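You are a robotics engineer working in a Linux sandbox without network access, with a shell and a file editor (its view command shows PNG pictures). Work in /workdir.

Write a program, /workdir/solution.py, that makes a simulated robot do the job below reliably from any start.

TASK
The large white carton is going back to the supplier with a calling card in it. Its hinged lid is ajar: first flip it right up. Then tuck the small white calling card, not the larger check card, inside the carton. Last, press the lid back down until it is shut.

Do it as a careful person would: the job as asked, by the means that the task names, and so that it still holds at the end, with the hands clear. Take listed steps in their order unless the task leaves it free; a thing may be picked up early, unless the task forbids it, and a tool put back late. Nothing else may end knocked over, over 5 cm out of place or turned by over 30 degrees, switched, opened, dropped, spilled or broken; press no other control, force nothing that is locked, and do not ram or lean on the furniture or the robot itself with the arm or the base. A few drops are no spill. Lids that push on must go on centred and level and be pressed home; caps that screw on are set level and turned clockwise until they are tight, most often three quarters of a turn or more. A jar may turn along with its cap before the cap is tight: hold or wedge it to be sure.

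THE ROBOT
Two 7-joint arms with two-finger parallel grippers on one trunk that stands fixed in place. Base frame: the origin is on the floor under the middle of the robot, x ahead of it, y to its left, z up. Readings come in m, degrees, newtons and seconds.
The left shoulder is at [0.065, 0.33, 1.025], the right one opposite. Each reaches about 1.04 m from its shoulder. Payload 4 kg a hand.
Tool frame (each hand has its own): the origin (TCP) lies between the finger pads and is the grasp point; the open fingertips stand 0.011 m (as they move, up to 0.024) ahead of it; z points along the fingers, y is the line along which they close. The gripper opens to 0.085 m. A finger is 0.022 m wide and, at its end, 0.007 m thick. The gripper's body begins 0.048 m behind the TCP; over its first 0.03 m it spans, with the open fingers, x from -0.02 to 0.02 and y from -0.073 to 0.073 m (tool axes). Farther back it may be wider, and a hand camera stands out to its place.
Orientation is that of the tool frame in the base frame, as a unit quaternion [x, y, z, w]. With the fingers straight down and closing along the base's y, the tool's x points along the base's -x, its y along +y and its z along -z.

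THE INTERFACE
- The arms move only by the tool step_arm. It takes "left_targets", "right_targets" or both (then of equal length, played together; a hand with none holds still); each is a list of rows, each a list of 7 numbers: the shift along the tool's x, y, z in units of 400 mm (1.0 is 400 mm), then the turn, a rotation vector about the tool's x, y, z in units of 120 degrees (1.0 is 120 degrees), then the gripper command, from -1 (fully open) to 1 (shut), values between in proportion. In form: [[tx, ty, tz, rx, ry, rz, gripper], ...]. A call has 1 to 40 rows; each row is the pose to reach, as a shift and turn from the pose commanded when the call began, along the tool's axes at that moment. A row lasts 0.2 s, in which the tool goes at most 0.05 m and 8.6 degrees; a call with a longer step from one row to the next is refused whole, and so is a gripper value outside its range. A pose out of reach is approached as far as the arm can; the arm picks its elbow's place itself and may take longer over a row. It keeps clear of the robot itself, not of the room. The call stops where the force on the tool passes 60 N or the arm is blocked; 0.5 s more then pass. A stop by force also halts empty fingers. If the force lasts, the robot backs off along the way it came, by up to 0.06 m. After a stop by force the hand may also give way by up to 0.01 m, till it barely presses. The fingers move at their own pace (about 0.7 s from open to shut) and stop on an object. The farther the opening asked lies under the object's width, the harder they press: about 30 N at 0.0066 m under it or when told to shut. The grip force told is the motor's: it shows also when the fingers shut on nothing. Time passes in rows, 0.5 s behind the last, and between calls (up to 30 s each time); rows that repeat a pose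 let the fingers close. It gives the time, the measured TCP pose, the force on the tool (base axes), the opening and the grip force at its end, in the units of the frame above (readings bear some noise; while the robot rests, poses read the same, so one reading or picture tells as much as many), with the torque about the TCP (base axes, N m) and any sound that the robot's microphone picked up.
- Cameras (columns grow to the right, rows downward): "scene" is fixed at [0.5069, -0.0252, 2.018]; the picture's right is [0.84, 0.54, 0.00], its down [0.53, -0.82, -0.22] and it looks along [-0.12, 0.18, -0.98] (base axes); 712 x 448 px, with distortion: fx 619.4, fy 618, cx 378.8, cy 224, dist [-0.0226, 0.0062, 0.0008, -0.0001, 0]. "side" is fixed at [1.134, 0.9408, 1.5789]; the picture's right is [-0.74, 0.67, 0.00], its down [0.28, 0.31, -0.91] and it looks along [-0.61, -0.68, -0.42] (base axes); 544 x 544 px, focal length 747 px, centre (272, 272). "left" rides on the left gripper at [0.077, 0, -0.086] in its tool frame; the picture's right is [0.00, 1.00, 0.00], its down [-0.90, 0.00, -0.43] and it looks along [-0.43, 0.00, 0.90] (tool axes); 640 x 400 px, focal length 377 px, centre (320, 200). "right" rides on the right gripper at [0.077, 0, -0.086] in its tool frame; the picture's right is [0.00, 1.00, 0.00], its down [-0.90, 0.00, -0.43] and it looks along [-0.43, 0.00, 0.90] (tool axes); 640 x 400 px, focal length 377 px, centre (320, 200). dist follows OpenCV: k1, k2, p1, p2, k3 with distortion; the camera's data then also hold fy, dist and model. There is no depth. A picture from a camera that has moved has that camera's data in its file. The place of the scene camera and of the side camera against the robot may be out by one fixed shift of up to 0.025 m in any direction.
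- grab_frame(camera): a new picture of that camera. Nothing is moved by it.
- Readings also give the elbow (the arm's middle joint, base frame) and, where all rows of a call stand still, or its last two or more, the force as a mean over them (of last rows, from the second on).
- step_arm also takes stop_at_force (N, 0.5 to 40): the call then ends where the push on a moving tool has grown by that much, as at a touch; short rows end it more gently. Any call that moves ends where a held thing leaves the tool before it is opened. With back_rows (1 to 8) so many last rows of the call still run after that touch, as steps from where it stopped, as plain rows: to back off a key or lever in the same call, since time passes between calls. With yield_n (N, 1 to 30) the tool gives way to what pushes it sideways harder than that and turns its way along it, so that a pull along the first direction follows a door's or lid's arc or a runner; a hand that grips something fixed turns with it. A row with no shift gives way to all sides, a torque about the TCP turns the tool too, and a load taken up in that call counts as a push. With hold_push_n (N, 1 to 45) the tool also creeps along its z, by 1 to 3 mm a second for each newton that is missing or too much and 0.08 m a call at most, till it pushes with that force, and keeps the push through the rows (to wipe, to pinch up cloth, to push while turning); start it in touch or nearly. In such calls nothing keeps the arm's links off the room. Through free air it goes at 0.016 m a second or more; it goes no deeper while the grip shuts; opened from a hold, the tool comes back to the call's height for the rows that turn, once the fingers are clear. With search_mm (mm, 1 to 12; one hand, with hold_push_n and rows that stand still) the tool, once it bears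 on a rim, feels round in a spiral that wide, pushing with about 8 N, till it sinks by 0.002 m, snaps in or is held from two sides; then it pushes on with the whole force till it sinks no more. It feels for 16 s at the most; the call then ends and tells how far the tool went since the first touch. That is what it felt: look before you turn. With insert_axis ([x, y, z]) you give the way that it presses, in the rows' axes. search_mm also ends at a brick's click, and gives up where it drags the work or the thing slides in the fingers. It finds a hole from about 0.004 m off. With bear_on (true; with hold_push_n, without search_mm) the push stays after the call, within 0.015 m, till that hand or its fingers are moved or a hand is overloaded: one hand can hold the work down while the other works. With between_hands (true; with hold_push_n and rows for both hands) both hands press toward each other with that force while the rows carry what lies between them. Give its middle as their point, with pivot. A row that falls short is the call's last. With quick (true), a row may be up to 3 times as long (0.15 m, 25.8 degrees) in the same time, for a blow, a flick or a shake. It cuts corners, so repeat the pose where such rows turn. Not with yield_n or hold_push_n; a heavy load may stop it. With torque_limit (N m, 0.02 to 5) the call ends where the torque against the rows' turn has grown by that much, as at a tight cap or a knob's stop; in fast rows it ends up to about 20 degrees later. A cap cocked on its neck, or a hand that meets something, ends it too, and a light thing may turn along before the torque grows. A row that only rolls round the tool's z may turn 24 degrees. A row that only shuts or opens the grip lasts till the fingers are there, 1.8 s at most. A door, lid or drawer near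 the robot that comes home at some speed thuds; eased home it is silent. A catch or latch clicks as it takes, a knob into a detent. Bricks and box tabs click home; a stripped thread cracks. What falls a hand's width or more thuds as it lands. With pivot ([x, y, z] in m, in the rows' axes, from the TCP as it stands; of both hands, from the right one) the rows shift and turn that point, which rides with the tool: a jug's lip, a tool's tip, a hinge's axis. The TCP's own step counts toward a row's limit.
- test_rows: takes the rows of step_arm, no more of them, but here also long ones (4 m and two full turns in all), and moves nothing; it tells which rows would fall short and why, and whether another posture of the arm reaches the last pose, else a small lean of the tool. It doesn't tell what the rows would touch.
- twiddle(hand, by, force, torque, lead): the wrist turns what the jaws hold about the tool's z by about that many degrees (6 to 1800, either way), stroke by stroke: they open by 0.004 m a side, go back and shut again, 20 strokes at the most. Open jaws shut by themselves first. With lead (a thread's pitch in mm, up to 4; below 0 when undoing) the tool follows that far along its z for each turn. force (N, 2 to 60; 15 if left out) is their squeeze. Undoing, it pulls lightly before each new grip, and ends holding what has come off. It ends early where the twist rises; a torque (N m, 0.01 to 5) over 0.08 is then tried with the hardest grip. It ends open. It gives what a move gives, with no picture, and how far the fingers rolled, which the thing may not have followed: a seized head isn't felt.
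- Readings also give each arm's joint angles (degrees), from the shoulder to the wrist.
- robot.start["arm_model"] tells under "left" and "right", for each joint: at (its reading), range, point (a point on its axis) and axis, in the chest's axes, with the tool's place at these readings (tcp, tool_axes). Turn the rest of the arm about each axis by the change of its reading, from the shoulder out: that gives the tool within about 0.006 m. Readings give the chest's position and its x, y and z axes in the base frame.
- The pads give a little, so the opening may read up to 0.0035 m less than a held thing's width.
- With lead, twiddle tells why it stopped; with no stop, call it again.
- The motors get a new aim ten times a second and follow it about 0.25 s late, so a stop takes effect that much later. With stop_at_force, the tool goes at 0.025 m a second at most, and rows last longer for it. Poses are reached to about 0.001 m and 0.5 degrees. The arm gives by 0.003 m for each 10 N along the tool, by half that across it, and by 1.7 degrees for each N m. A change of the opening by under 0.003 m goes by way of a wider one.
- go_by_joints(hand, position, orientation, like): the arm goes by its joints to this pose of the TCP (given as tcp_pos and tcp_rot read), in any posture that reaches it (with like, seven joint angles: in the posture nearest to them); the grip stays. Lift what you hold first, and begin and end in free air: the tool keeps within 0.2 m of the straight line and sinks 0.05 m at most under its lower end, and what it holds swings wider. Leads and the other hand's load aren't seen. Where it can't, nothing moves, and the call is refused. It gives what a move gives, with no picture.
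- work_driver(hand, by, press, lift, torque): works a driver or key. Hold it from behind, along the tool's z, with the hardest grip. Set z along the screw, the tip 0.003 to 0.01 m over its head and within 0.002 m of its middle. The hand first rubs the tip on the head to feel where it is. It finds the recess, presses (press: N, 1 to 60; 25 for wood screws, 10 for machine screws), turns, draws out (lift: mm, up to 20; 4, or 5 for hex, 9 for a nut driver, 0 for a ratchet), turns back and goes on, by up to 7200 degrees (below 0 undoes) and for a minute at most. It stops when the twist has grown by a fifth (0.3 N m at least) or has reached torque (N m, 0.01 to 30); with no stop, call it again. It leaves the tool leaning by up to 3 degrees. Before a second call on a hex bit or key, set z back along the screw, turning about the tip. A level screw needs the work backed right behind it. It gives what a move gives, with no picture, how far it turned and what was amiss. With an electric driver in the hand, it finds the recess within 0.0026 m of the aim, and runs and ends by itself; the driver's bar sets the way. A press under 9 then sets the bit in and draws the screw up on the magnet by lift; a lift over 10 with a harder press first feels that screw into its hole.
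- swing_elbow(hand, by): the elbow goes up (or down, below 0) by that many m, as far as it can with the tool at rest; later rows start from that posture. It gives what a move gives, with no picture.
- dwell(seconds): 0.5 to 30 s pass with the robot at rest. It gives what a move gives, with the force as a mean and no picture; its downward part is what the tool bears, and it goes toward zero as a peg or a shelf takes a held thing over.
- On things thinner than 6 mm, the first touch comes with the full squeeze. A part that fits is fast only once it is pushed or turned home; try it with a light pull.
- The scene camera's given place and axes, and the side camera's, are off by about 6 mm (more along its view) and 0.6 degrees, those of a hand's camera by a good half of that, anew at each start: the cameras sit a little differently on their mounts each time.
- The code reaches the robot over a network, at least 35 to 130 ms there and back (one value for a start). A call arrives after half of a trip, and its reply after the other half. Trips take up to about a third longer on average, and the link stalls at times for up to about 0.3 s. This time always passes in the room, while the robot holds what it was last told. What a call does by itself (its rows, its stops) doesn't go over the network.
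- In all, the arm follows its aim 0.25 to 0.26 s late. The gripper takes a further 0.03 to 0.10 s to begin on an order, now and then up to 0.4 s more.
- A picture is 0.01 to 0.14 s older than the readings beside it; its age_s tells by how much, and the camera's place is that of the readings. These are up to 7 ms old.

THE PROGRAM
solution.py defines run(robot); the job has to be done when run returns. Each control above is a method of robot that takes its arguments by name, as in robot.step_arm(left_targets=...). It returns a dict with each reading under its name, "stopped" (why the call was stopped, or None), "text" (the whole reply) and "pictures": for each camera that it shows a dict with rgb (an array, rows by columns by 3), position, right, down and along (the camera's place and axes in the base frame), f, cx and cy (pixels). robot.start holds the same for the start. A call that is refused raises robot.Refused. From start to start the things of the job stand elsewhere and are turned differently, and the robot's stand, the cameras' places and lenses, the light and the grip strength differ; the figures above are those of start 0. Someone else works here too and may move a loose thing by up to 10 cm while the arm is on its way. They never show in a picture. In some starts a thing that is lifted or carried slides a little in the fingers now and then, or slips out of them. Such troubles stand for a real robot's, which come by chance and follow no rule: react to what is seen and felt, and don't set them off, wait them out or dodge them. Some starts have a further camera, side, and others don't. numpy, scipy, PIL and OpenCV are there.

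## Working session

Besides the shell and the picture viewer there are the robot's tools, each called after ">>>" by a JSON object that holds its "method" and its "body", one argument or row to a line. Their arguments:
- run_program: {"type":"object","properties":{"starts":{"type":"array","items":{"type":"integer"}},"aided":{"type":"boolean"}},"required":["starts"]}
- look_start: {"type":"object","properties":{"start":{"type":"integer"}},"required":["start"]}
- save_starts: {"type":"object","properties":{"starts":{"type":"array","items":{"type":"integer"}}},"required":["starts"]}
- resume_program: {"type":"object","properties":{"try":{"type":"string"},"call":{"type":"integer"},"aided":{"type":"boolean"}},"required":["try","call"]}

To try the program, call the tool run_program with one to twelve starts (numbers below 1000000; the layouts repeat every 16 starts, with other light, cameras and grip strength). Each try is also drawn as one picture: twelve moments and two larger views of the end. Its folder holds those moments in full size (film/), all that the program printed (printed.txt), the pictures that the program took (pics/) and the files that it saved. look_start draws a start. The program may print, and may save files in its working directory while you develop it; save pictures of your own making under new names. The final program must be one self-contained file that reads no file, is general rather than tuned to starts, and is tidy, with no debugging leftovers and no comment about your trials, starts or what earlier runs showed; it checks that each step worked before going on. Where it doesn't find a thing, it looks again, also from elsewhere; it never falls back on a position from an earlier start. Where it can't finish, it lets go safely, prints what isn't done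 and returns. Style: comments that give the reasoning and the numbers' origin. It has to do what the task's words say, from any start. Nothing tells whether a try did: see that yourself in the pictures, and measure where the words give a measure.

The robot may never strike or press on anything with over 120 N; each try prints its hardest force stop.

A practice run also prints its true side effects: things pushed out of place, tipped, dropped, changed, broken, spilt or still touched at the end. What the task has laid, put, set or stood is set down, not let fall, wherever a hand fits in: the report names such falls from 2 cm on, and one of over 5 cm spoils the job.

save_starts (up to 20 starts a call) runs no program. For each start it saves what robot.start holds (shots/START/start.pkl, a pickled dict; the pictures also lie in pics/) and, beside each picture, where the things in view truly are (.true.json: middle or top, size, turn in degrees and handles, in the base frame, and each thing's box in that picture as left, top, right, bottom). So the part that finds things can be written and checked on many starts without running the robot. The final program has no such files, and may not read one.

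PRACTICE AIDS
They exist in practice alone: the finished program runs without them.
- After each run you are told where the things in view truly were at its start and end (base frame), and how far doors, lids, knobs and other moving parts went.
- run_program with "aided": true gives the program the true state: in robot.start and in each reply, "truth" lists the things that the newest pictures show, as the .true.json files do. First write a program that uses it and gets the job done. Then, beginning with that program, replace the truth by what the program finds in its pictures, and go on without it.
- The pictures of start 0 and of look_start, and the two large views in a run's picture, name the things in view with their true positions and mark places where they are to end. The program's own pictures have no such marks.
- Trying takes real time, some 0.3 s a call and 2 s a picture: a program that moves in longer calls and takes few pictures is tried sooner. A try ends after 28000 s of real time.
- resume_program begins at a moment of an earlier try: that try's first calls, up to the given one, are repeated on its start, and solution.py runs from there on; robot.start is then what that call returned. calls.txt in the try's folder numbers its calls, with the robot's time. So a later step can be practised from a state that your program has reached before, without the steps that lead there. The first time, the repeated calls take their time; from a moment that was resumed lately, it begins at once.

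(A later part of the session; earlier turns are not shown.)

```bash
cd /workdir; sed -n 341,700p dev/f_job.py; cat dev/z_aided.py; cat mk.sh
```

```text
        return [(np.cross(outward, UP) * math.radians(angle), angle / 4) for angle in angles]

    def press_path(self, lean, roll):
        """Poses for pressing the middle of the lid near its front edge: outside, ready, down."""
        axes = turn(lean) @ tool_axes(-UP, heading(self.carton.yaw + roll))
        arc = [by_tip(self.carton.round_hinge(0, 0.083, a) + tip_rise(lean), axes)
               for a in np.linspace(self.lid + math.radians(14), math.radians(4), 4)]
        return [(arc[0][0] + 0.06 * unit(UP - axes[:, 2]), axes), *arc]

    def press_lid(self):
        body = self.body
        plans = [Plan(hand, self.press_path(lean, roll), cost, (lean, roll))
                 for hand in HANDS for lean, cost in self.leans(hand, self.carton.foot, (0, 15, 30))
                 for roll in np.radians(np.arange(0, 360, 45))]
        plan = self.begin(plans, "the lid's top", lid=False)
        hand = plan.hand
        body.grip(hand, 0.0)
        self.see_carton(self.view(hand))
        path = self.press_path(*plan.way)
        self.expect_lid(0.0)
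        with body.way_out(hand, 0.08 * UP):
            body.move(hand, path[1:2], step=0.02)
            if not body.move(hand, path[2:], step=0.005, stop_at_force=5):
                body.feel(hand, -0.016 * UP, 5)
            # 6 N seats the tuck flap and is far from crushing the carton.
            body.stand(hand, 4, hold_push_n=6)
            body.shift(hand, 0.02 * UP, step=0.01)
            body.move(hand, path[:1])
        self.need_carton()

    def shut_lid(self):
        self.need_carton()
        if self.lid > math.radians(45):
            self.turn_lid(opening=False)
        if self.lid <= math.radians(45):
            self.press_lid()
        if self.lid > math.radians(2):
            raise Hitch("the lid is not shut")

    # ---- sliding the card

    def spot(self, y, skew):
        """Where the card is to lie, overhanging, for a pinch at y; and the way of its long sides."""
        yaw = self.edge.yaw + skew
        return self.edge.at(y) + heading(yaw) * self.CARD_INSIDE / math.cos(skew), yaw

    def lies_at(self, spot, yaw):
        off = self.card.centre - spot
        return (abs(half_wrap(yaw - self.card.yaw)) < math.radians(7)
                and abs(off @ heading(yaw + math.pi / 2)) < 0.015 and abs(off @ self.edge.inward) < 0.0028)

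    def next_stroke(self, spot, yaw):
        """The places that the card is to pass in the next stroke, and its yaw at the last."""
        start, change = self.card.centre, half_wrap(yaw - self.card.yaw)
        # Only a card that was seen lined up and near is pushed out over the edge.
        if abs(change) < math.radians(18) and np.linalg.norm(start - spot) < 0.055:
            stops, last = [start, spot], True
        else:
            whole = self.ground.routes(start, self.carton)(spot + self.STAGE * heading(yaw))[1]
            # Out of a tight place it goes in short strokes, which a leaning hand can follow.
            tight = self.ground.toll(start[None], self.carton)[0] > 2.5 and self.edge.depth(start) > 0.03
            stops = shortened(whole, 0.06 if tight else 0.2)
            last = np.allclose(stops[-1], whole[-1])
        # The card turns with the fingertips only while it slides, by 0.6 degrees a millimetre at most.
        length, needed = run_lengths(stops)[-1], abs(math.degrees(change)) / 600
        if needed > length + 0.004 and last:
            detours = np.array([stops[-1] + (needed - length) / 2 * heading(yaw + a) for a in (0, 0.8, -0.8, 1.5, -1.5)])
            detour = detours[self.ground.toll(detours, self.carton).argmin()]
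            stops = stops[:-1] + [detour, stops[-1]]
        elif needed > length + 0.004:
            change *= length / needed
        return stops[1:], yaw - half_wrap(yaw - self.card.yaw) + change, change

    def slide_path(self, stops, yaw, change, lean, roll):
        """Poses for the shut fingertips: over the card, on it, along the stops, lifted off."""
        change += half_wrap(yaw - change - self.card.yaw)
        stops = [self.card.centre, *stops]
        lengths, axes = run_lengths(stops), turn(lean) @ tool_axes(-UP, heading(roll))
        # The fingertips bear on the half that will stay on the table.
        poses = [by_tip(p + 0.012 * heading(yaw - change + t) + tip_rise(lean), turn(t * UP) @ axes)
                 for p, t in zip(stops, change * lengths / max(lengths[-1], 1e-6))]
        first, last = ((p + 0.06 * unit(UP - r[:, 2]), r) for p, r in (poses[0], poses[-1]))
        return [first, *poses, last]

    def slide_plans(self, stroke):
        plans = []
        for hand in HANDS:
            leans = self.leans(hand, self.card.centre, (0, 12, 25))
            leans += [(math.radians(angle) * heading(a), angle / 3)
                      for angle in (25, 40) for a in np.radians(np.arange(0, 360, 45))]
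            for (lean, cost), roll in itertools.product(leans, np.radians(np.arange(0, 360, 30))):
                poses = self.slide_path(*stroke, lean, roll)
                balls = riding(poses, SHUT_HAND)
                low = balls[balls[:, 2] - balls[:, 3] < TABLE_Z + CLUTTER_HEIGHT - 0.01]
                gap, clutter = self.carton.gap(balls), (self.ground.beside(low) - low[:, 3]).min()
                if gap > 0.002:
                    cost += 700 * max(0.015 - gap, 0) + 400 * max(0.005 - clutter, 0)
                    plans.append(Plan(hand, poses, cost, (*stroke, lean, roll)))
        return plans

    def slide(self, hand, path):
        body, away = self.body, unit(path[0][0] - path[1][0])
        with body.way_out(hand, 0.06 * away):
            body.move(hand, [(path[1][0] + 0.008 * UP, path[1][1])], step=0.02)
            if not body.feel(hand, -0.016 * UP, 3):
                raise Hitch("the fingertips met no table")
            body.stand(hand, 3, hold_push_n=10)
            level = (body.pose(hand)[0] - path[1][0]) * UP
            # At 10 N and 15 mm a second the card goes with the fingertips; faster, it lags.
            body.move(hand, [(p + level, r) for p, r in path[2:-1]], step=0.003, degrees=2.5, hold_push_n=10)
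            body.shift(hand, 0.012 * UP, step=0.004)
            body.move(hand, path[-1:])

    def slide_card(self, spot, yaw):
        """Slide the card, stroke by stroke, until it is seen to lie at the spot."""
        for _ in range(12):
            plan = self.begin(self.slide_plans(self.next_stroke(spot, yaw)), "the card")
            hand, before = plan.hand, self.card
            self.body.grip(hand, 0.0)
            self.see_card(hand, unit(plan.poses[0][0] - plan.poses[1][0]))
            moved = np.linalg.norm(self.card.centre - before.centre)
            if moved > 0.03:
                raise Hitch("the card has been moved")
            if (moved < 0.01 and abs(half_wrap(self.card.yaw - before.yaw)) < 0.2
                    and not self.lies_at(spot, yaw)):
                path = self.slide_path(*plan.way)
                self.slide(hand, path)
                self.note_card(Card(*plan.way[0][-1][:2], plan.way[1], self.card.face_up))
                self.see_card(hand, unit(path[-1][0] - path[-2][0]))
            if self.lies_at(spot, yaw):
                return
        raise Hitch("the card does not come to lie over the edge")

    # ---- carrying the card

    def pinch_path(self, y, skew, side):
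        """Poses of the level hand at the table's edge: outside, ready, near, touching, lifted, clear."""
        ahead = heading(self.edge.yaw + skew)
        axes = tool_axes(ahead, side * np.cross(UP, ahead))
        # A little high, so that the lower finger lifts the card and the upper one never levers it.
        touch = by_tip(self.edge.at(y) + 0.0015 * UP, axes, TIP + 0.011 * abs(math.tan(skew)))[0]
        return [(touch + shift, axes) for shift in (
            -0.05 * ahead + 0.07 * UP, -0.045 * ahead, -0.008 * ahead, 0 * UP,
            -0.002 * ahead + 0.025 * UP, 0.06 * ahead + 0.07 * UP)]

    def tuck_path(self, along, across, roll):
        """Poses for the hanging card: over the carton, at its mouth, standing on its floor."""
        carton = self.carton
        axes = turn(across * carton.ex) @ turn(along * carton.ey) @ tool_axes(-UP, heading(carton.yaw + roll))
        # The foot goes between two cups, set off against the lean to keep the hand in the mouth's middle.
        foot = carton.at(-math.copysign(CUP_PITCH / 2, along), 0.06 * math.sin(across),
                         CARTON_FLOOR + CARD_W / 2 * abs(axes[2, 0]))
        low = foot - 0.045 * axes[:, 2]
        return [by_tip(p, axes, self.CARD_AHEAD) for p in (np.r_[low[:2], TABLE_Z + CARTON_H + 0.03], low, foot)]

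    def tuck_plans(self, hand):
        plans = []
        for along, across, roll in itertools.product((-13, -8, 8, 13), (0, -12, 12), (-90, -70, -110, 90, 70, 110)):
            way = np.radians([along, across, roll])
            cost = abs(along) / 5 + abs(across) / 6 + abs(abs(roll) - 90) / 6
            plans.append(Plan(hand, self.tuck_path(*way), cost, way))
        return plans

    def fetch_path(self, pinch, tuck, height):
        """The whole way from the table's edge into the carton, passing so high over its mouth."""
        pinch, tuck = self.pinch_path(*pinch), self.tuck_path(*tuck)
        (p0, r0), (p1, r1) = pinch[-1], tuck[0]
        # The fingers are turned down first and rolled afterwards, which keeps the hand high.
        down = turn(0.6 * Rotation.align_vectors([r1[:, 2]], [r0[:, 2]])[0].as_rotvec()) @ r0
        half = p0 + 0.3 * (p1 - p0)
        half[0], half[2] = max(half[0], self.edge.x0 + 0.05), p1[2] + height - 0.02
        return pinch + [(half, down @ turn(0.4 * Rotation.from_matrix(down.T @ r1).as_rotvec())),
                        (p1 + height * UP, r1)] + tuck

    def fetch_plans(self):
        """Choose the hand, the place on the edge and the whole way from there into the carton."""
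        route, laden = self.ground.routes(self.card.centre, self.carton), np.vstack([SHUT_HAND, HELD_CARD])
        pinches, plans = [], []
        for y, skew in itertools.product(np.arange(-0.6, 0.61, 0.04), np.radians([0, -10, 10, -20, 20])):
            spot, yaw = self.spot(y, skew)
            if cdist([spot[:2]], self.carton.balls[:, :2]).min() > 0.09:
                cost = 12 * abs(skew) + 25 * route(spot + self.STAGE * heading(yaw))[0] + 10 * abs(y - self.carton.foot[1])
                for side in (1, -1):
                    poses = self.pinch_path(y, skew, side)
                    if self.carton.gap(riding(poses, laden)) > 0.025:
                        pinches.append((poses, cost, (y, skew, side)))
        for hand in HANDS:
            tucks = self.rank(self.tuck_plans(hand), 8)
            for pinch, tuck in itertools.product(self.rank([Plan(hand, *pinch) for pinch in pinches], 8), tucks):
                for height in (0.02, 0.05, 0.08):
                    poses = self.fetch_path(pinch.way, tuck.way, height)
                    if self.carton.gap(riding(poses[:-3], laden)) > 0.025:
                        cost = pinch.cost + tuck.cost + 30 * height
                        plans.append(Plan(hand, poses, cost, (pinch.way, tuck.way, height)))
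                        break
        plans = self.rank(plans, 60)
        if not plans:
            raise Hitch("there is no way to carry the card from the edge to the carton")
        return plans

    def pinch_card(self, plan):
        body, hand, path = self.body, plan.hand, plan.poses
        body.grip(hand, 0.022)
        view = self.view(hand)
        if borne_out(fit(self.card, [view], [0.003, 0.003, 0.05], (5, 3, 2)), [view])[0] < 0.65:
            self.card = None
            raise Hitch("the card no longer lies at the edge")
        ahead = path[0][1][:, 2]
        with body.way_out(hand, -0.045 * ahead, 0.07 * UP):
            body.move(hand, path[1:2], step=0.02)
            body.move(hand, path[2:3], step=0.01)
            # The lower finger finds the table's edge, and is drawn off it to shut freely.
            if not body.feel(hand, 0.02 * ahead, 2.5):
                raise Hitch("the lower finger met no table edge")
            body.shift(hand, -0.0018 * ahead + (path[3][0] - body.pose(hand)[0]) * UP)
        body.holding, self.card = hand, None
        body.grip(hand, 0.0)

    def carry_card(self, plan):
        """Bring the pinched card over the carton, looking on the way whether it is in the fingers."""
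        body, hand, views = self.body, plan.hand, []
        try:
            with body.way_out(hand, 0.05 * UP):
                for stage in (slice(4, 6), slice(6, 7), slice(7, 8)):
                    body.move(hand, self.fetch_path(*plan.way)[stage], step=0.018, degrees=6)
                    views.append(self.view(hand))
                    if len(views) > 1:
                        self.see_carton(views[-1])
        finally:
            self.card_place = np.r_[by_tip(*body.pose(hand), -0.04)[0][:2], TABLE_Z]
        if not any(holds_card(view) for view in views):
            body.holding, self.card_place = None, self.spot(*plan.way[0][:2])[0]
            raise Hitch("the fingers came up empty")

    def fetch_card(self):
        """Slide the card to the edge, pinch it and carry it over the carton. Gives the way in."""
        plans = self.fetch_plans()
        chosen = plans[0].way[0][:2]
        self.slide_card(*self.spot(*chosen))
        # The pinch follows the card as it lies.
        along = heading(self.card.yaw)
        y = (self.card.centre - along * self.edge.depth(self.card.centre) / (along @ self.edge.inward))[1]
        skew = half_wrap(self.card.yaw - self.edge.yaw)
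        plans = [plan for plan in plans if plan.way[0][:2] == chosen]
        for plan in plans:
            plan.way = ((y, skew, plan.way[0][2]), *plan.way[1:])
            plan.poses = self.fetch_path(*plan.way)
        plan = self.begin(plans, "the card's overhanging end")
        self.pinch_card(plan)
        self.carry_card(plan)
        return plan.way[1]

    def stand_card(self, path):
        """Lower the held card along a path and let it go. True if it was felt to stand."""
        body, hand, down = self.body, self.body.holding, path[-1][1][:, 2]
        with body.way_out(hand, -0.045 * down, 0.09 * UP):
            body.move(hand, path[:-1], step=0.012)
            # The card may jut out some millimetres less than it did at the pinch.
            stands = body.feel(hand, path[-1][0] - body.pose(hand)[0] + 0.008 * down, 2)
            if (path[-1][0] - body.pose(hand)[0]) @ down > 0.02:
                raise Hitch("the card is caught before it is down")
            body.holding = None
            body.grip(hand, 0.008)
            body.move(hand, path[-2::-1], step=0.01)
        return stands

    def card_is_inside(self):
        """Whether the carton's floor shows edges that it did not have when the lid was first up."""
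        new = self.look_inside() - 1.5 * cv2.dilate(self.empty, np.ones((5, 5)))
        return (new > 0.012).sum() > 40

    def tuck_card(self):
        self.open_lid()
        if self.body.holding:
            plan = self.begin(self.tuck_plans(self.body.holding), "into the carton")
            self.bar(plan)
            self.see_carton(self.view(plan.hand))
            way = plan.way
        else:
            # A card that has slipped lies near where it was, or has fallen in by itself.
            if not self.card and not self.locate_card(far=False):
                if self.felt_in or self.card_is_inside():
                    return
                if not self.locate_card(far=True):
                    raise Hitch("the card is not to be seen")
            self.felt_in = False
            way = self.fetch_card()
        self.felt_in = self.stand_card(self.tuck_path(*way))
        if not self.card_is_inside():
            raise Hitch("the card is not to be seen in the carton")

    # ---- the whole

    def attempt(self, step, what, tries):
        for _ in range(tries):
            try:
                step()
                return True
            except Hitch as hitch:
                print(f"While trying to {what}: {hitch}.")
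        return False

    def put_card_down(self):
        """Stand a card that is still in the fingers on the bare table, leaning so that it falls inward."""
        places = np.array([self.edge.at(y) + 0.08 * self.edge.inward for y in np.arange(-0.4, 0.41, 0.05)])
        tolls = self.ground.toll(places, self.carton) if self.carton else 0 * places[:, 0]
        axes = [tool_axes(0.4 * self.edge.inward - UP, heading(self.edge.yaw + a)) for a in (math.pi / 2, -math.pi / 2)]
        plans = [Plan(self.body.holding, [by_tip(place + z * UP, r, self.CARD_AHEAD) for z in (0.2, 0.03, 0)], 10 * toll)
                 for place, toll in zip(places, tolls) for r in axes]
        self.stand_card(self.begin(plans, "a place to put the card down").poses)

    def withdraw(self):
        if self.body.holding:
            self.attempt(self.put_card_down, "put the card down", 1)
        for hand in HANDS:
            self.attempt(lambda: self.rest(hand), f"draw the {hand} hand clear", 2)


def run(robot):
    job = Job(robot)
    steps = [(job.survey, "find the table and the carton", 3), (job.open_lid, "flip the lid right up", 6),
             (job.tuck_card, "tuck the card in", 10), (job.shut_lid, "press the lid shut", 6)]
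    while steps and job.attempt(*steps[0]):
        steps.pop(0)
    job.withdraw()
    print("Not done: " + "; ".join(what for _, what, _ in steps) + "." if steps
          else "Done: the card is in the carton and its lid is shut.")


import time, pickle
np.set_printoptions(precision=4, suppress=True, linewidth=160)
def LOG(*a): print(*a,file=open('log.txt','a'))
_Job=Job
class Job(_Job):
    """dev only: logs estimates against truth; the truth is not used for anything else"""
    def __init__(s,robot):
        super().__init__(robot); s.truth={}; s.take(robot.start); s.n=0; s.t0=time.time()
        call=s.body.call
        def c(control,**kw):
            try: o=call(control,**kw)
            except Hitch as h:
                LOG('REFUSED/SLIP',h,np.round(kw.get('like',0))); raise
            s.take(o)
            if control=='test_rows' and 'fall short' in o['text']: LOG('TEST',o['text'][:200])
            elif control=='go_by_joints':
                d=np.abs(s.body.joints(kw['hand'])-kw['like']).max()
                if d>8: LOG('POSTURE',np.round(kw['like']),s.body.joints(kw['hand']))
            if control=='grab_frame':
                hand=kw['camera']; pic=o['pictures'][hand]; s.n+=1
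                import sys; f=sys._getframe(3); tag=f.f_code.co_name
                if tag=='look': tag=f.f_back.f_code.co_name
                pickle.dump(dict(pic={k:v for k,v in pic.items() if k!='rgb'},png=cv2.imencode('.png',pic['rgb'])[1],hand=hand,tag=tag,truth=dict(s.truth),pose=s.body.pose(hand),opening=s.body.opening[hand],mount=s.mounts[hand].values,edge=s.edge.values,carton=s.carton and s.carton.values),open(f'v{s.n:03d}_{tag}.pkl','wb'))
            return o
        s.body.call=c
        tr=s.body.travel
        def t(hand,pose,joints,room):
            try: tr(hand,pose,joints,room)
            except Hitch as h:
                LOG('TRAVEL',h,s.body.joints(hand),joints.round()); raise
        s.body.travel=t
        fe=s.body.feel
        def f(hand,by,force):
            p=s.body.pose(hand)[0]; r=fe(hand,by,force); LOG('  feel',r,round(1000*np.linalg.norm(s.body.pose(hand)[0]-p),1),'of',round(1000*np.linalg.norm(by),1)); return r
        s.body.feel=f
    def take(s,o):
        for k in o.get('truth',[]):
            if 'top' not in k: s.truth[k['name']]=k
    def log(s,*a): LOG(f"[{s.body.reading['time']:.0f} v{s.n}]",*a)
    def cerr(s):
        c=s.truth.get('large white carton')
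        if not s.carton: return None
        if not c: return (s.carton.values*[1000,1000,57.3,57.3]).round(1)
        d=s.carton.values-[*c['centre'][:2],math.radians(c['yaw']),math.radians(s.truth['large white carton lid']['now'])]; d[2]=wrap(d[2])
        return 'err',(d*[1000,1000,57.3,57.3]).round(1),'lid',round(math.degrees(s.lid),1)
    def see_carton(s,view):
        try: super().see_carton(view)
        finally: s.log('carton',s.cerr(),s.carton and np.round(borne_out(s.carton,[view]),2))
    def locate_carton(s,views=()):
        super().locate_carton(views); s.log('located carton',s.cerr(),'edge',s.edge.values)
    def note_card(s,card):
        import sys; who=sys._getframe(1).f_code.co_name; c=s.truth.get('calling card')
        if card and who!='slide_card':
            s.log('card',who,card.face_up,(card.values*[1000,1000,57.3]).round(1),'depth',round(1000*s.edge.depth(card.centre),1),c and ('err',np.r_[1000*(card.centre-c['centre'])[:2],math.degrees(half_wrap(card.yaw-math.radians(c['yaw'])))].round(1)))
        elif not card: s.log('card',who,None)
        return super().note_card(card)
    def begin(s,plans,what,lid=True):
        t=time.time(); p=super().begin(plans,what,lid)
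        s.log('begin',what,p.hand,'merit',round(p.merit,1),'cost',round(p.cost,1),p.joints.round(),p.way is not None and np.round(np.hstack([np.ravel(x) for x in p.way]),2),f'{time.time()-t:.0f}s'); return p
    def look_inside(s):
        m=super().look_inside()
        if s.empty is not None: s.log('inside',[((m-1.5*cv2.dilate(s.empty,np.ones((5,5))))>k).sum() for k in (0.006,0.012,0.02)])
        return m
    def attempt(s,step,what,tries):
        def st():
            try: step()
            except Hitch as h: s.log('HITCH',h); raise
        r=super().attempt(st,what,tries); s.log('==',what,r,f'real {time.time()-s.t0:.0f}s'); return r
cd /workdir/dev; cat a_head.py b_kin.py c_body.py d_things.py e_vision.py f_job.py z_aided.py > ../solution.py
```

>>> {"method": "run_program", "body": {
  "starts": [9,12,11,13],
  "aided": true
}}

```text
start 9: the program ran to its end; ended at 249 s after 114 calls; force stops 0; side effects: none; picture: runs/019_start9/film.png
truly, at the start (base frame, m): large white carton lid middle [0.524, 0.302, 1.059], turned to 19.1 degrees (shut 0.0, open 150.0); calling card middle [0.557, 0.109, 0.93], turned -179.0 degrees; large white carton middle [0.525, 0.302, 0.985], turned 86.0 degrees; top right drawer middle [0.579, -0.345, 0.798], slid to 0.0 (shut 0.0, open 0.38); pass tray middle [0.716, -0.26, 0.955], turned -90.0 degrees; undersized dummy cheese middle [0.716, -0.46, 0.947], turned -90.0 degrees; round dummy cheese middle [0.726, -0.215, 0.954], turned -90.0 degrees; reject tray middle [0.716, -0.5, 0.955], turned -90.0 degrees; ash grey dummy cheese middle [0.686, -0.085, 0.947], turned -90.0 degrees
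truly, at the end (base frame, m): large white carton lid middle [0.527, 0.302, 1.042], turned to -0.0 degrees (shut 0.0, open 150.0); calling card middle [0.524, 0.292, 0.961], turned 86.0 degrees; large white carton middle [0.525, 0.302, 0.985], turned 85.0 degrees
truly, parts that move: large white carton lid turns from 0 (shut) to 150 (open) degrees: 19.1 at the start, -0 to 144.3 on the way, -0 at the end; top right drawer slides from 0 (shut) to 380 (open) mm: 0 at the start, 0 to 0 on the way, 0 at the end
Done: the card is in the carton and its lid is shut.

start 12: the program ran to its end; ended at 240 s after 111 calls; force stops 0; side effects: none; picture: runs/019_start12/film.png
truly, at the start (base frame, m): large white carton lid middle [0.467, 0.029, 1.059], turned to 19.1 degrees (shut 0.0, open 150.0); calling card middle [0.495, -0.174, 0.93], turned 10.0 degrees; large white carton middle [0.466, 0.029, 0.985], turned -105.0 degrees; suction cup middle [0.47, 0.074, 0.953], turned -149.0 degrees; suction cup middle [0.466, 0.029, 0.953], turned -149.0 degrees; suction cup middle [0.462, -0.017, 0.953], turned -149.0 degrees; ash grey dummy cheese middle [0.673, -0.135, 0.947], turned -90.0 degrees; round dummy cheese middle [0.688, 0.14, 0.963], turned -90.0 degrees
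truly, at the end (base frame, m): large white carton lid middle [0.465, 0.029, 1.042], turned to -0.0 degrees (shut 0.0, open 150.0); calling card middle [0.466, 0.019, 0.962], turned -106.0 degrees
truly, parts that move: large white carton lid turns from 0 (shut) to 150 (open) degrees: 19.1 at the start, -0 to 143.8 on the way, -0 at the end; top right drawer slides from 0 (shut) to 380 (open) mm: 0 at the start, 0 to 0 on the way, 0 at the end; second right drawer slides from 0 (shut) to 380 (open) mm: 0 at the start, 0 to 0 on the way, 0 at the end
Done: the card is in the carton and its lid is shut.

start 11: the program ran to its end; ended at 209 s after 105 calls; force stops 0; side effects: none; picture: runs/019_start11/film.png
truly, at the start (base frame, m): large white carton lid middle [0.639, 0.091, 1.059], turned to 19.1 degrees (shut 0.0, open 150.0); calling card middle [0.551, -0.113, 0.93], turned 127.0 degrees; large white carton middle [0.638, 0.091, 0.985], turned -76.0 degrees
truly, at the end (base frame, m): large white carton lid middle [0.637, 0.09, 1.042], turned to -0.0 degrees (shut 0.0, open 150.0); calling card middle [0.656, 0.083, 0.96], turned 117.0 degrees
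truly, parts that move: large white carton lid turns from 0 (shut) to 150 (open) degrees: 19.1 at the start, -0 to 143.5 on the way, -0 at the end; bench scale tare button slides from 0 (shut) to 2 (open) mm: -0 at the start, -0 to -0 on the way, -0 at the end; inspection lamp key slides from 0 (shut) to 2 (open) mm: -0 at the start, -0 to -0 on the way, -0 at the end
Done: the card is in the carton and its lid is shut.

start 13: the program ran to its end; ended at 242 s after 117 calls; force stops 0; side effects: none; picture: runs/019_start13/film.png
truly, at the start (base frame, m): large white carton lid middle [0.514, -0.079, 1.059], turned to 19.1 degrees (shut 0.0, open 150.0); calling card middle [0.559, -0.25, 0.93], turned -81.0 degrees; large white carton top [0.514, -0.078, 0.934], turned -176.0 degrees; suction cup middle [0.47, -0.089, 0.953], turned 140.0 degrees; large white carton middle [0.514, -0.078, 0.985], turned -176.0 degrees; suction cup middle [0.514, -0.078, 0.953], turned 140.0 degrees; suction cup middle [0.558, -0.067, 0.953], turned 140.0 degrees; round dummy cheese middle [0.686, 0.14, 0.963], turned -90.0 degrees
truly, at the end (base frame, m): large white carton lid middle [0.515, -0.076, 1.042], turned to -0.0 degrees (shut 0.0, open 150.0); calling card middle [0.525, -0.077, 0.962], turned -175.0 degrees
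truly, parts that move: large white carton lid turns from 0 (shut) to 150 (open) degrees: 19.1 at the start, -0 to 143.3 on the way, -0 at the end; top right drawer slides from 0 (shut) to 380 (open) mm: 0 at the start, 0 to 0 on the way, 0 at the end; second right drawer slides from 0 (shut) to 380 (open) mm: 0 at the start, 0 to 0 on the way, 0 at the end
Done: the card is in the carton and its lid is shut.
```

```bash
cd /workdir; for s in 9 12 11 13; do echo "=== $s"; grep -v "begin a place" runs/019_start$s/log.txt | cut -c1-170; done
```

```text
=== 9
[69 v6] located carton ('err', array([-1.1,  0.9,  0.4,  0.5]), 'lid', 19.6) edge [0.4001 0.0019]
[69 v6] card survey True [554.3 108.4 181.4] depth 154.0 ('err', array([-2.7, -0.6,  0.4]))
[69 v6] == find the table and the carton True real 110s
[86 v6] begin the lid right merit 20.4 cost 0.0 [-13.  48. -73.  80.   1.  36. -37.] [-1.    0.    0.52 -1.    1.  ] 17s
[88 v7] carton ('err', array([ 0.1, -0.2,  0.2,  0.7]), 'lid', 19.8) [   0.99 1208.  ]
[90 v8] carton ('err', array([ 0. , -0.2,  0.3,  0.5]), 'lid', 19.6) [   0.99 1216.  ]
[101 v9] carton ('err', array([-0.8,  1.9,  0.4, -0.2]), 'lid', 144.0) [  1. 960.]
POSTURE [ 5.  3.  0. 86.  1. 74. -5.] [ -5.1   3.4 -10.4  85.6   2.4  74.3  -5.6]
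[111 v10] carton ('err', array([ 0.2,  0.4, -0.4, -1. ]), 'lid', 143.2) [  0.99 900.  ]
[111 v10] == flip the lid right up True real 170s
[119 v10] begin the card left merit 17.9 cost 0.0 [ -6.  52. -77.  63.  50.  97.   5.] [ 0.44 -0.03  0.93  0.17  0.15 -0.   -0.    0.    5.24] 12s
[121 v11] card see_card True [557.4 108.5 180.8] depth 157.1 ('err', array([ 0.4, -0.5, -0.2]))
  feel True 7.7 of 16.0
[142 v12] card see_card True [438.9 -33.  188.4] depth 38.9 ('err', array([-0.1,  0. ,  0.4]))
[145 v12] begin the card left merit 20.8 cost 0.0 [ 20.  38. -46.  69.  26.  84.  -2.] [ 0.41 -0.04  0.93  0.17  0.03 -0.   -0.    0.    5.24] 4s
[145 v13] card see_card True [439.3 -33.1 188.4] depth 39.2 ('err', array([ 0.3, -0.1,  0.3]))
  feel True 7.9 of 16.0
[155 v14] card see_card True [407.7 -39.7 190. ] depth 7.7 ('err', array([-0.3, -0.7, -0. ]))
[161 v14] begin the card's overhanging end left merit 2.1 cost 12.2 [ 89.  51. -10. 108.  79. 102. -71.] [-0.04  0.18 -1.    0.14  0.   -1.57  0.02] 9s
  feel True 8.0 of 20.0
[175 v17] carton ('err', array([-0.1, -1.1,  0.1, -1. ]), 'lid', 143.2) [  1. 432.]
[179 v18] carton ('err', array([ 0. ,  0.1, -0.2, -0.7]), 'lid', 143.5) [   0.99 1212.  ]
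  feel True 42.8 of 53.2
[194 v19] carton ('err', array([ 0. , -0.9, -0.5, -1.2]), 'lid', 143.1) [  0.99 952.  ]
[194 v19] inside [np.int64(383), np.int64(296), np.int64(208)]
[194 v19] == tuck the card in True real 336s
[204 v19] begin the lid right merit 20.3 cost 0.0 [-21.  36. -86. 107.   5.  17. -54.] [-1.    0.    0.52 -1.    0.  ] 14s
[204 v20] carton ('err', array([-0.9,  2.2,  0.4, -0.1]), 'lid', 144.2) [  1. 852.]
[206 v21] carton ('err', array([-2.8,  4.8,  1.9,  0.2]), 'lid', 144.5) [   0.94 1056.  ]
[217 v22] carton ('err', array([-0.3,  1. ,  0.8,  0.9]), 'lid', 22.3) [   0.99 1420.  ]
[225 v22] begin the lid's top left merit 17.1 cost 3.8 [ 3. 11. -0. 73.  0. 82.  1.] [-0.02 -0.26  0.    4.71] 13s
[227 v23] carton ('err', array([0.3, 0.1, 0.4, 1. ]), 'lid', 22.4) [   0.99 1248.  ]
  feel True 4.9 of 16.0
[244 v24] carton ('err', array([-0.5,  1. ,  0.8,  0.4]), 'lid', 0.4) [   1. 1188.]
[244 v24] == press the lid shut True real 428s
[244 v24] == draw the left hand clear True real 428s
[248 v24] == draw the right hand clear True real 436s
=== 12
[56 v5] located carton ('err', array([ 0.3, -1.2, -0.3,  0.1]), 'lid', 19.2) edge [0.4004 0.0002]
[56 v5] card survey True [ 495.3 -175.     9.8] depth 95.0 ('err', array([ 0.3, -1. , -0.2]))
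[56 v5] == find the table and the carton True real 89s
[69 v5] begin the lid left merit 17.2 cost 1.0 [-52.  52. -81.  81.  -9.  81.  -3.] [-1.    0.    0.52  1.    1.  ] 12s
[71 v6] carton ('err', array([ 0.5,  0.6, -0.3,  0.9]), 'lid', 20.0) [   0.98 1324.  ]
[73 v7] carton ('err', array([ 0.8,  0.5, -0.5,  0.6]), 'lid', 19.7) [   0.98 1288.  ]
[84 v8] carton ('err', array([ 0.7,  0.3, -0.7,  0.5]), 'lid', 144.2) [   0.99 1068.  ]
[87 v9] carton ('err', array([ 0.7,  0.3, -0.6, -0.9]), 'lid', 142.8) [  1. 888.]
[87 v9] == flip the lid right up True real 133s
[106 v9] begin the card right merit 18.9 cost 0.0 [-19.  39. -71.  82.  37.  85. 129.] [ 0.44 -0.16  0.93 -0.   -0.17  0.   -0.    0.    3.14] 25s
[109 v10] card see_card True [ 496.1 -175.6    9.8] depth 95.7 ('err', array([ 1.1, -1.6, -0.2]))
  feel True 7.5 of 16.0
[120 v11] card see_card True [ 442.7 -161.4    1. ] depth 42.3 ('err', array([ 0.7, -1.4,  0. ]))
[122 v11] begin the card right merit 21.4 cost 0.0 [-21.  32. -71.  91.  31.  79. 127.] [ 0.41 -0.16  0.93 -0.   -0.02  0.   -0.    0.    3.14] 3s
[122 v12] card see_card True [ 443.  -161.2    0.9] depth 42.7 ('err', array([ 1. , -1.2, -0.1]))
  feel True 7.7 of 16.0
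[133 v13] card see_card True [ 406.4 -159.4   -0. ] depth 6.1 ('err', array([ 0.4, -1.4, -0. ]))
[146 v13] begin the card's overhanging end left merit 9.7 cost 5.4 [ 89.  54.  -9.  97.  90.  99. -61.] [-0.16 -0.   -1.   -0.14  0.   -1.57  0.02] 22s
  feel True 5.8 of 20.0
[161 v16] carton ('err', array([ 2.8,  0.5, -1. , -0.9]), 'lid', 142.8) [  1. 700.]
[164 v17] carton ('err', array([ 1.3, -0.9, -0.6, -0.8]), 'lid', 142.9) [   0.99 1204.  ]
  feel True 46.1 of 51.8
POSTURE [ 5.  0. -0. 84.  0. 86. 47.] [-2.9  0.4 -8.9 84.1  0.2 85.8 46.7]
[188 v18] carton ('err', array([ 0. , -2.4, -0.2,  1.4]), 'lid', 145.2) [  1. 908.]
[188 v18] inside [np.int64(454), np.int64(340), np.int64(257)]
[188 v18] == tuck the card in True real 317s
[194 v18] begin the lid right merit 19.3 cost 1.0 [-14.  20.  -0.  96. -63.  76.  23.] [ 1.    0.    0.52 -1.    0.  ] 7s
[194 v19] carton ('err', array([-0.4, -0.5,  0.2,  0.8]), 'lid', 144.6) [  1. 764.]
[196 v20] carton ('err', array([-0.7,  0.4, -0.1,  0.2]), 'lid', 144.0) [  0.98 804.  ]
[207 v21] carton ('err', array([ 0.1, -0.4, -0.3,  0.3]), 'lid', 20.3) [   1. 1412.]
[216 v21] begin the lid's top left merit 16.8 cost 3.8 [ 38.  11.   0.  72.   0.  82. 113.] [-0.16 -0.21  0.    5.5 ] 12s
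[217 v22] carton ('err', array([ 1.2, -0.4, -0.5,  1. ]), 'lid', 21.0) [   0.98 1320.  ]
  feel True 5.9 of 16.0
[233 v23] carton ('err', array([ 3. , -2.2, -0. , -0.2]), 'lid', -0.2) [   1. 1064.]
[233 v23] == press the lid shut True real 397s
[240 v23] == draw the left hand clear True real 410s
[240 v23] == draw the right hand clear True real 410s
=== 11
POSTURE [ 16.   3.   2.  65.  -8. 104. 103.] [ 23.8   2.5  10.3  65.2  -7.7 104.3 103.2]
[38 v4] located carton ('err', array([ 2.7, -0.2, -0. , -0.5]), 'lid', 18.6) edge [ 0.4519 -0.0026]
[38 v4] card survey True [ 553.6 -113.5  127.5] depth 101.4 ('err', array([ 2.6, -0.5,  0.5]))
[38 v4] == find the table and the carton True real 61s
[58 v4] begin the lid left merit 19.0 cost 1.0 [-63.  55. -90.  87.   2.  59. -23.] [-1.    0.    0.52  1.    1.  ] 23s
[61 v5] carton ('err', array([ 1. , -1. ,  0. ,  0.4]), 'lid', 19.5) [   1. 1324.]
[62 v6] carton ('err', array([ 1. , -0.5,  0.1,  0.6]), 'lid', 19.7) [   0.99 1460.  ]
[73 v7] carton ('err', array([ 0.4, -1.2, -0.1,  0.5]), 'lid', 143.9) [   1. 1068.]
[78 v8] carton ('err', array([ 1.5, -0.1,  0.8,  6.1]), 'lid', 149.5) [  0.99 904.  ]
[78 v8] == flip the lid right up True real 118s
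[91 v8] begin the card right merit 19.3 cost 0.0 [  10.   35.  -23.   66.   13.   81. -122.] [ 0.5  -0.08  0.93  0.49 -0.08  0.93  0.    0.92  0.   -0.    0.    4.71] 17s
[94 v9] card see_card True [ 550.6 -113.1  127.6] depth 98.4 ('err', array([-0.4, -0.1,  0.6]))
  feel True 7.4 of 16.0
[107 v10] card see_card True [494.3 -79.  168.3] depth 42.2 ('err', array([ 0.3, -0. ,  0.3]))
[111 v10] begin the card right merit 21.4 cost 0.0 [  14.   31.  -26.   74.   13.   78. -130.] [ 0.46 -0.08  0.93  0.    0.21  0.   -0.    0.    4.71] 7s
[111 v11] card see_card True [493.7 -79.3 168.3] depth 41.6 ('err', array([-0.3, -0.3,  0.3]))
  feel True 7.8 of 16.0
[121 v12] card see_card True [460.2 -79.5 178.8] depth 8.1 ('err', array([-0.8, -0.5, -0.2]))
[131 v12] begin the card's overhanging end left merit 3.8 cost 7.6 [ 75.  50. -20. 116.  97. 103. -73.] [-0.08 -0.02 -1.   -0.14  0.21  1.57  0.02] 16s
  feel True 5.1 of 20.0
[144 v15] carton ('err', array([ 2.1, -0.9,  0.2, -0.7]), 'lid', 142.7) [   0.99 1104.  ]
[148 v16] carton ('err', array([ 1.8, -0.3,  0.4,  0.1]), 'lid', 143.5) [  1. 884.]
  feel True 40.7 of 52.2
[162 v17] carton ('err', array([2.1, 0.3, 0.5, 0.2]), 'lid', 143.7) [  1. 948.]
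[162 v17] inside [np.int64(395), np.int64(250), np.int64(151)]
[162 v17] == tuck the card in True real 275s
[167 v17] begin the lid left merit 18.1 cost 1.0 [-39.  67. -90.  41.  18.  83. -24.] [-1.    0.    0.52  1.    0.  ] 9s
[169 v18] carton ('err', array([ 0.2, -0.6,  0. ,  0.7]), 'lid', 144.2) [  0.97 740.  ]
[171 v19] carton ('err', array([-0.4, -1.5,  0. ,  0.4]), 'lid', 143.9) [  0.98 800.  ]
[182 v20] carton ('err', array([ 0.5, -0.5,  0.5,  0.1]), 'lid', 20.7) [   0.99 1436.  ]
[188 v20] begin the lid's top left merit 15.1 cost 3.8 [ 15.  32. -22.  43.  14.  92. -43.] [-0.1  -0.24  0.    1.57] 10s
[188 v21] carton ('err', array([0.7, 0.4, 0.5, 0.2]), 'lid', 20.8) [   1. 1024.]
  feel True 4.9 of 16.0
[205 v22] carton ('err', array([ 0.6,  0. ,  0.2, -0.3]), 'lid', -0.3) [   1. 1304.]
[205 v22] == press the lid shut True real 355s
[205 v22] == draw the left hand clear True real 355s
[209 v22] == draw the right hand clear True real 362s
=== 13
[36 v4] located carton ('err', array([ 0.6, -0.9,  0.1, -0.6]), 'lid', 18.5) edge [ 0.4513 -0.0003]
[36 v4] card survey True [ 560.1 -250.8  279.8] depth 108.7 ('err', array([ 1.1, -0.8,  0.8]))
[36 v4] == find the table and the carton True real 59s
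[50 v4] begin the lid right merit 16.3 cost 3.0 [ 63.  13. -28. 109.  63.  89. -35.] [ 1.   -0.31  0.52  1.    1.  ] 15s
[52 v5] carton ('err', array([ 2. , -0. ,  0.2, -0.4]), 'lid', 18.7) [   0.96 1488.  ]
[53 v6] carton ('err', array([ 0.8,  0.6,  0.3, -0.2]), 'lid', 18.9) [   0.98 1604.  ]
[64 v7] carton ('err', array([-0.7,  2.3,  0.1,  0.1]), 'lid', 143.3) [  0.95 868.  ]
[73 v8] carton ('err', array([0.8, 0.4, 0. , 0.3]), 'lid', 143.5) [  1. 972.]
[73 v8] == flip the lid right up True real 116s
[87 v8] begin the card right merit 9.8 cost 8.3 [ 20.  36.  49.  79. -49.  90. -58.] [ 0.54 -0.39  0.93  0.52 -0.44  0.93  0.35 -1.39  0.44  0.    0.    4.71] 18s
[87 v9] card see_card True [ 558.4 -251.4  279.3] depth 107.0 ('err', array([-0.6, -1.4,  0.3]))
  feel True 9.0 of 16.0
[109 v10] card see_card True [ 520.7 -443.5  237.4] depth 69.2 ('err', array([-1.3, -0.5,  0.4]))
[111 v10] begin the card right merit 20.3 cost 0.0 [  25.   39.   71.   81.  -37.   85. -106.] [ 0.49 -0.51  0.93  0.35 -0.65 -0.   -0.    0.    3.67] 4s
[111 v11] card see_card True [ 521.4 -443.5  237.4] depth 69.9 ('err', array([-0.6, -0.5,  0.4]))
  feel True 8.1 of 16.0
[124 v12] card see_card True [ 491.5 -505.6  206.2] depth 40.0 ('err', array([-1.5,  0.4,  0.2]))
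[126 v12] begin the card right merit 21.3 cost 0.0 [  15.   35.   63.   82.  -31.   82. -132.] [ 0.46 -0.52  0.93  0.35 -0.11 -0.   -0.    0.    3.14] 3s
[126 v13] card see_card True [ 491.5 -506.   206.2] depth 40.1 ('err', array([-1.5, -0. ,  0.2]))
  feel True 6.6 of 16.0
[136 v14] card see_card True [ 458.9 -514.9  201.1] depth 7.4 ('err', array([-2.1,  0.1,  0.1]))
[150 v14] begin the card's overhanging end right merit -7.3 cost 20.9 [-77.  47.  10. 129. -75.  98.  88.] [-0.52  0.37 -1.    0.23  0.   -1.57  0.08] 21s
  feel True 6.8 of 20.0
[164 v17] carton ('err', array([ 0.7, -0.6, -0.1,  0.3]), 'lid', 143.5) [   1. 1032.]
[168 v18] carton ('err', array([-0.3, -0. ,  0.2, -1.3]), 'lid', 141.9) [   0.99 1168.  ]
  feel True 36.4 of 52.5
[184 v19] carton ('err', array([0.3, 1. , 0.3, 0.9]), 'lid', 144.2) [   1. 1056.]
[184 v19] inside [np.int64(370), np.int64(262), np.int64(167)]
[184 v19] == tuck the card in True real 317s
[196 v19] begin the lid left merit 15.3 cost 4.0 [ 86.  25.   0.  89.  67.  64. -13.] [ 1.   -0.31  0.52 -1.    0.  ] 14s
[198 v20] carton ('err', array([ 1.4, -0.7,  0.1,  0.5]), 'lid', 143.8) [  0.98 564.  ]
[200 v21] carton ('err', array([ 1.4, -0.7,  0.1,  0.5]), 'lid', 143.8) [  0.97 280.  ]
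[211 v22] carton ('err', array([ 1.8, -1.2, -0.8, -0.1]), 'lid', 20.2) [   1. 1120.]
[221 v22] begin the lid's top right merit 16.7 cost 3.8 [31. 17. -0. 64.  1. 84. 18.] [ 0.13 -0.23  0.    3.93] 17s
[223 v23] carton ('err', array([ 1.4, -1.1, -0.2, -3. ]), 'lid', 17.3) [   0.93 1388.  ]
  feel True 7.5 of 16.0
[236 v24] carton ('err', array([ 1.1,  0.5, -0.1, -0.3]), 'lid', -0.3) [   0.99 1308.  ]
[236 v24] == press the lid shut True real 409s
[236 v24] == draw the left hand clear True real 409s
[242 v24] == draw the right hand clear True real 422s
```

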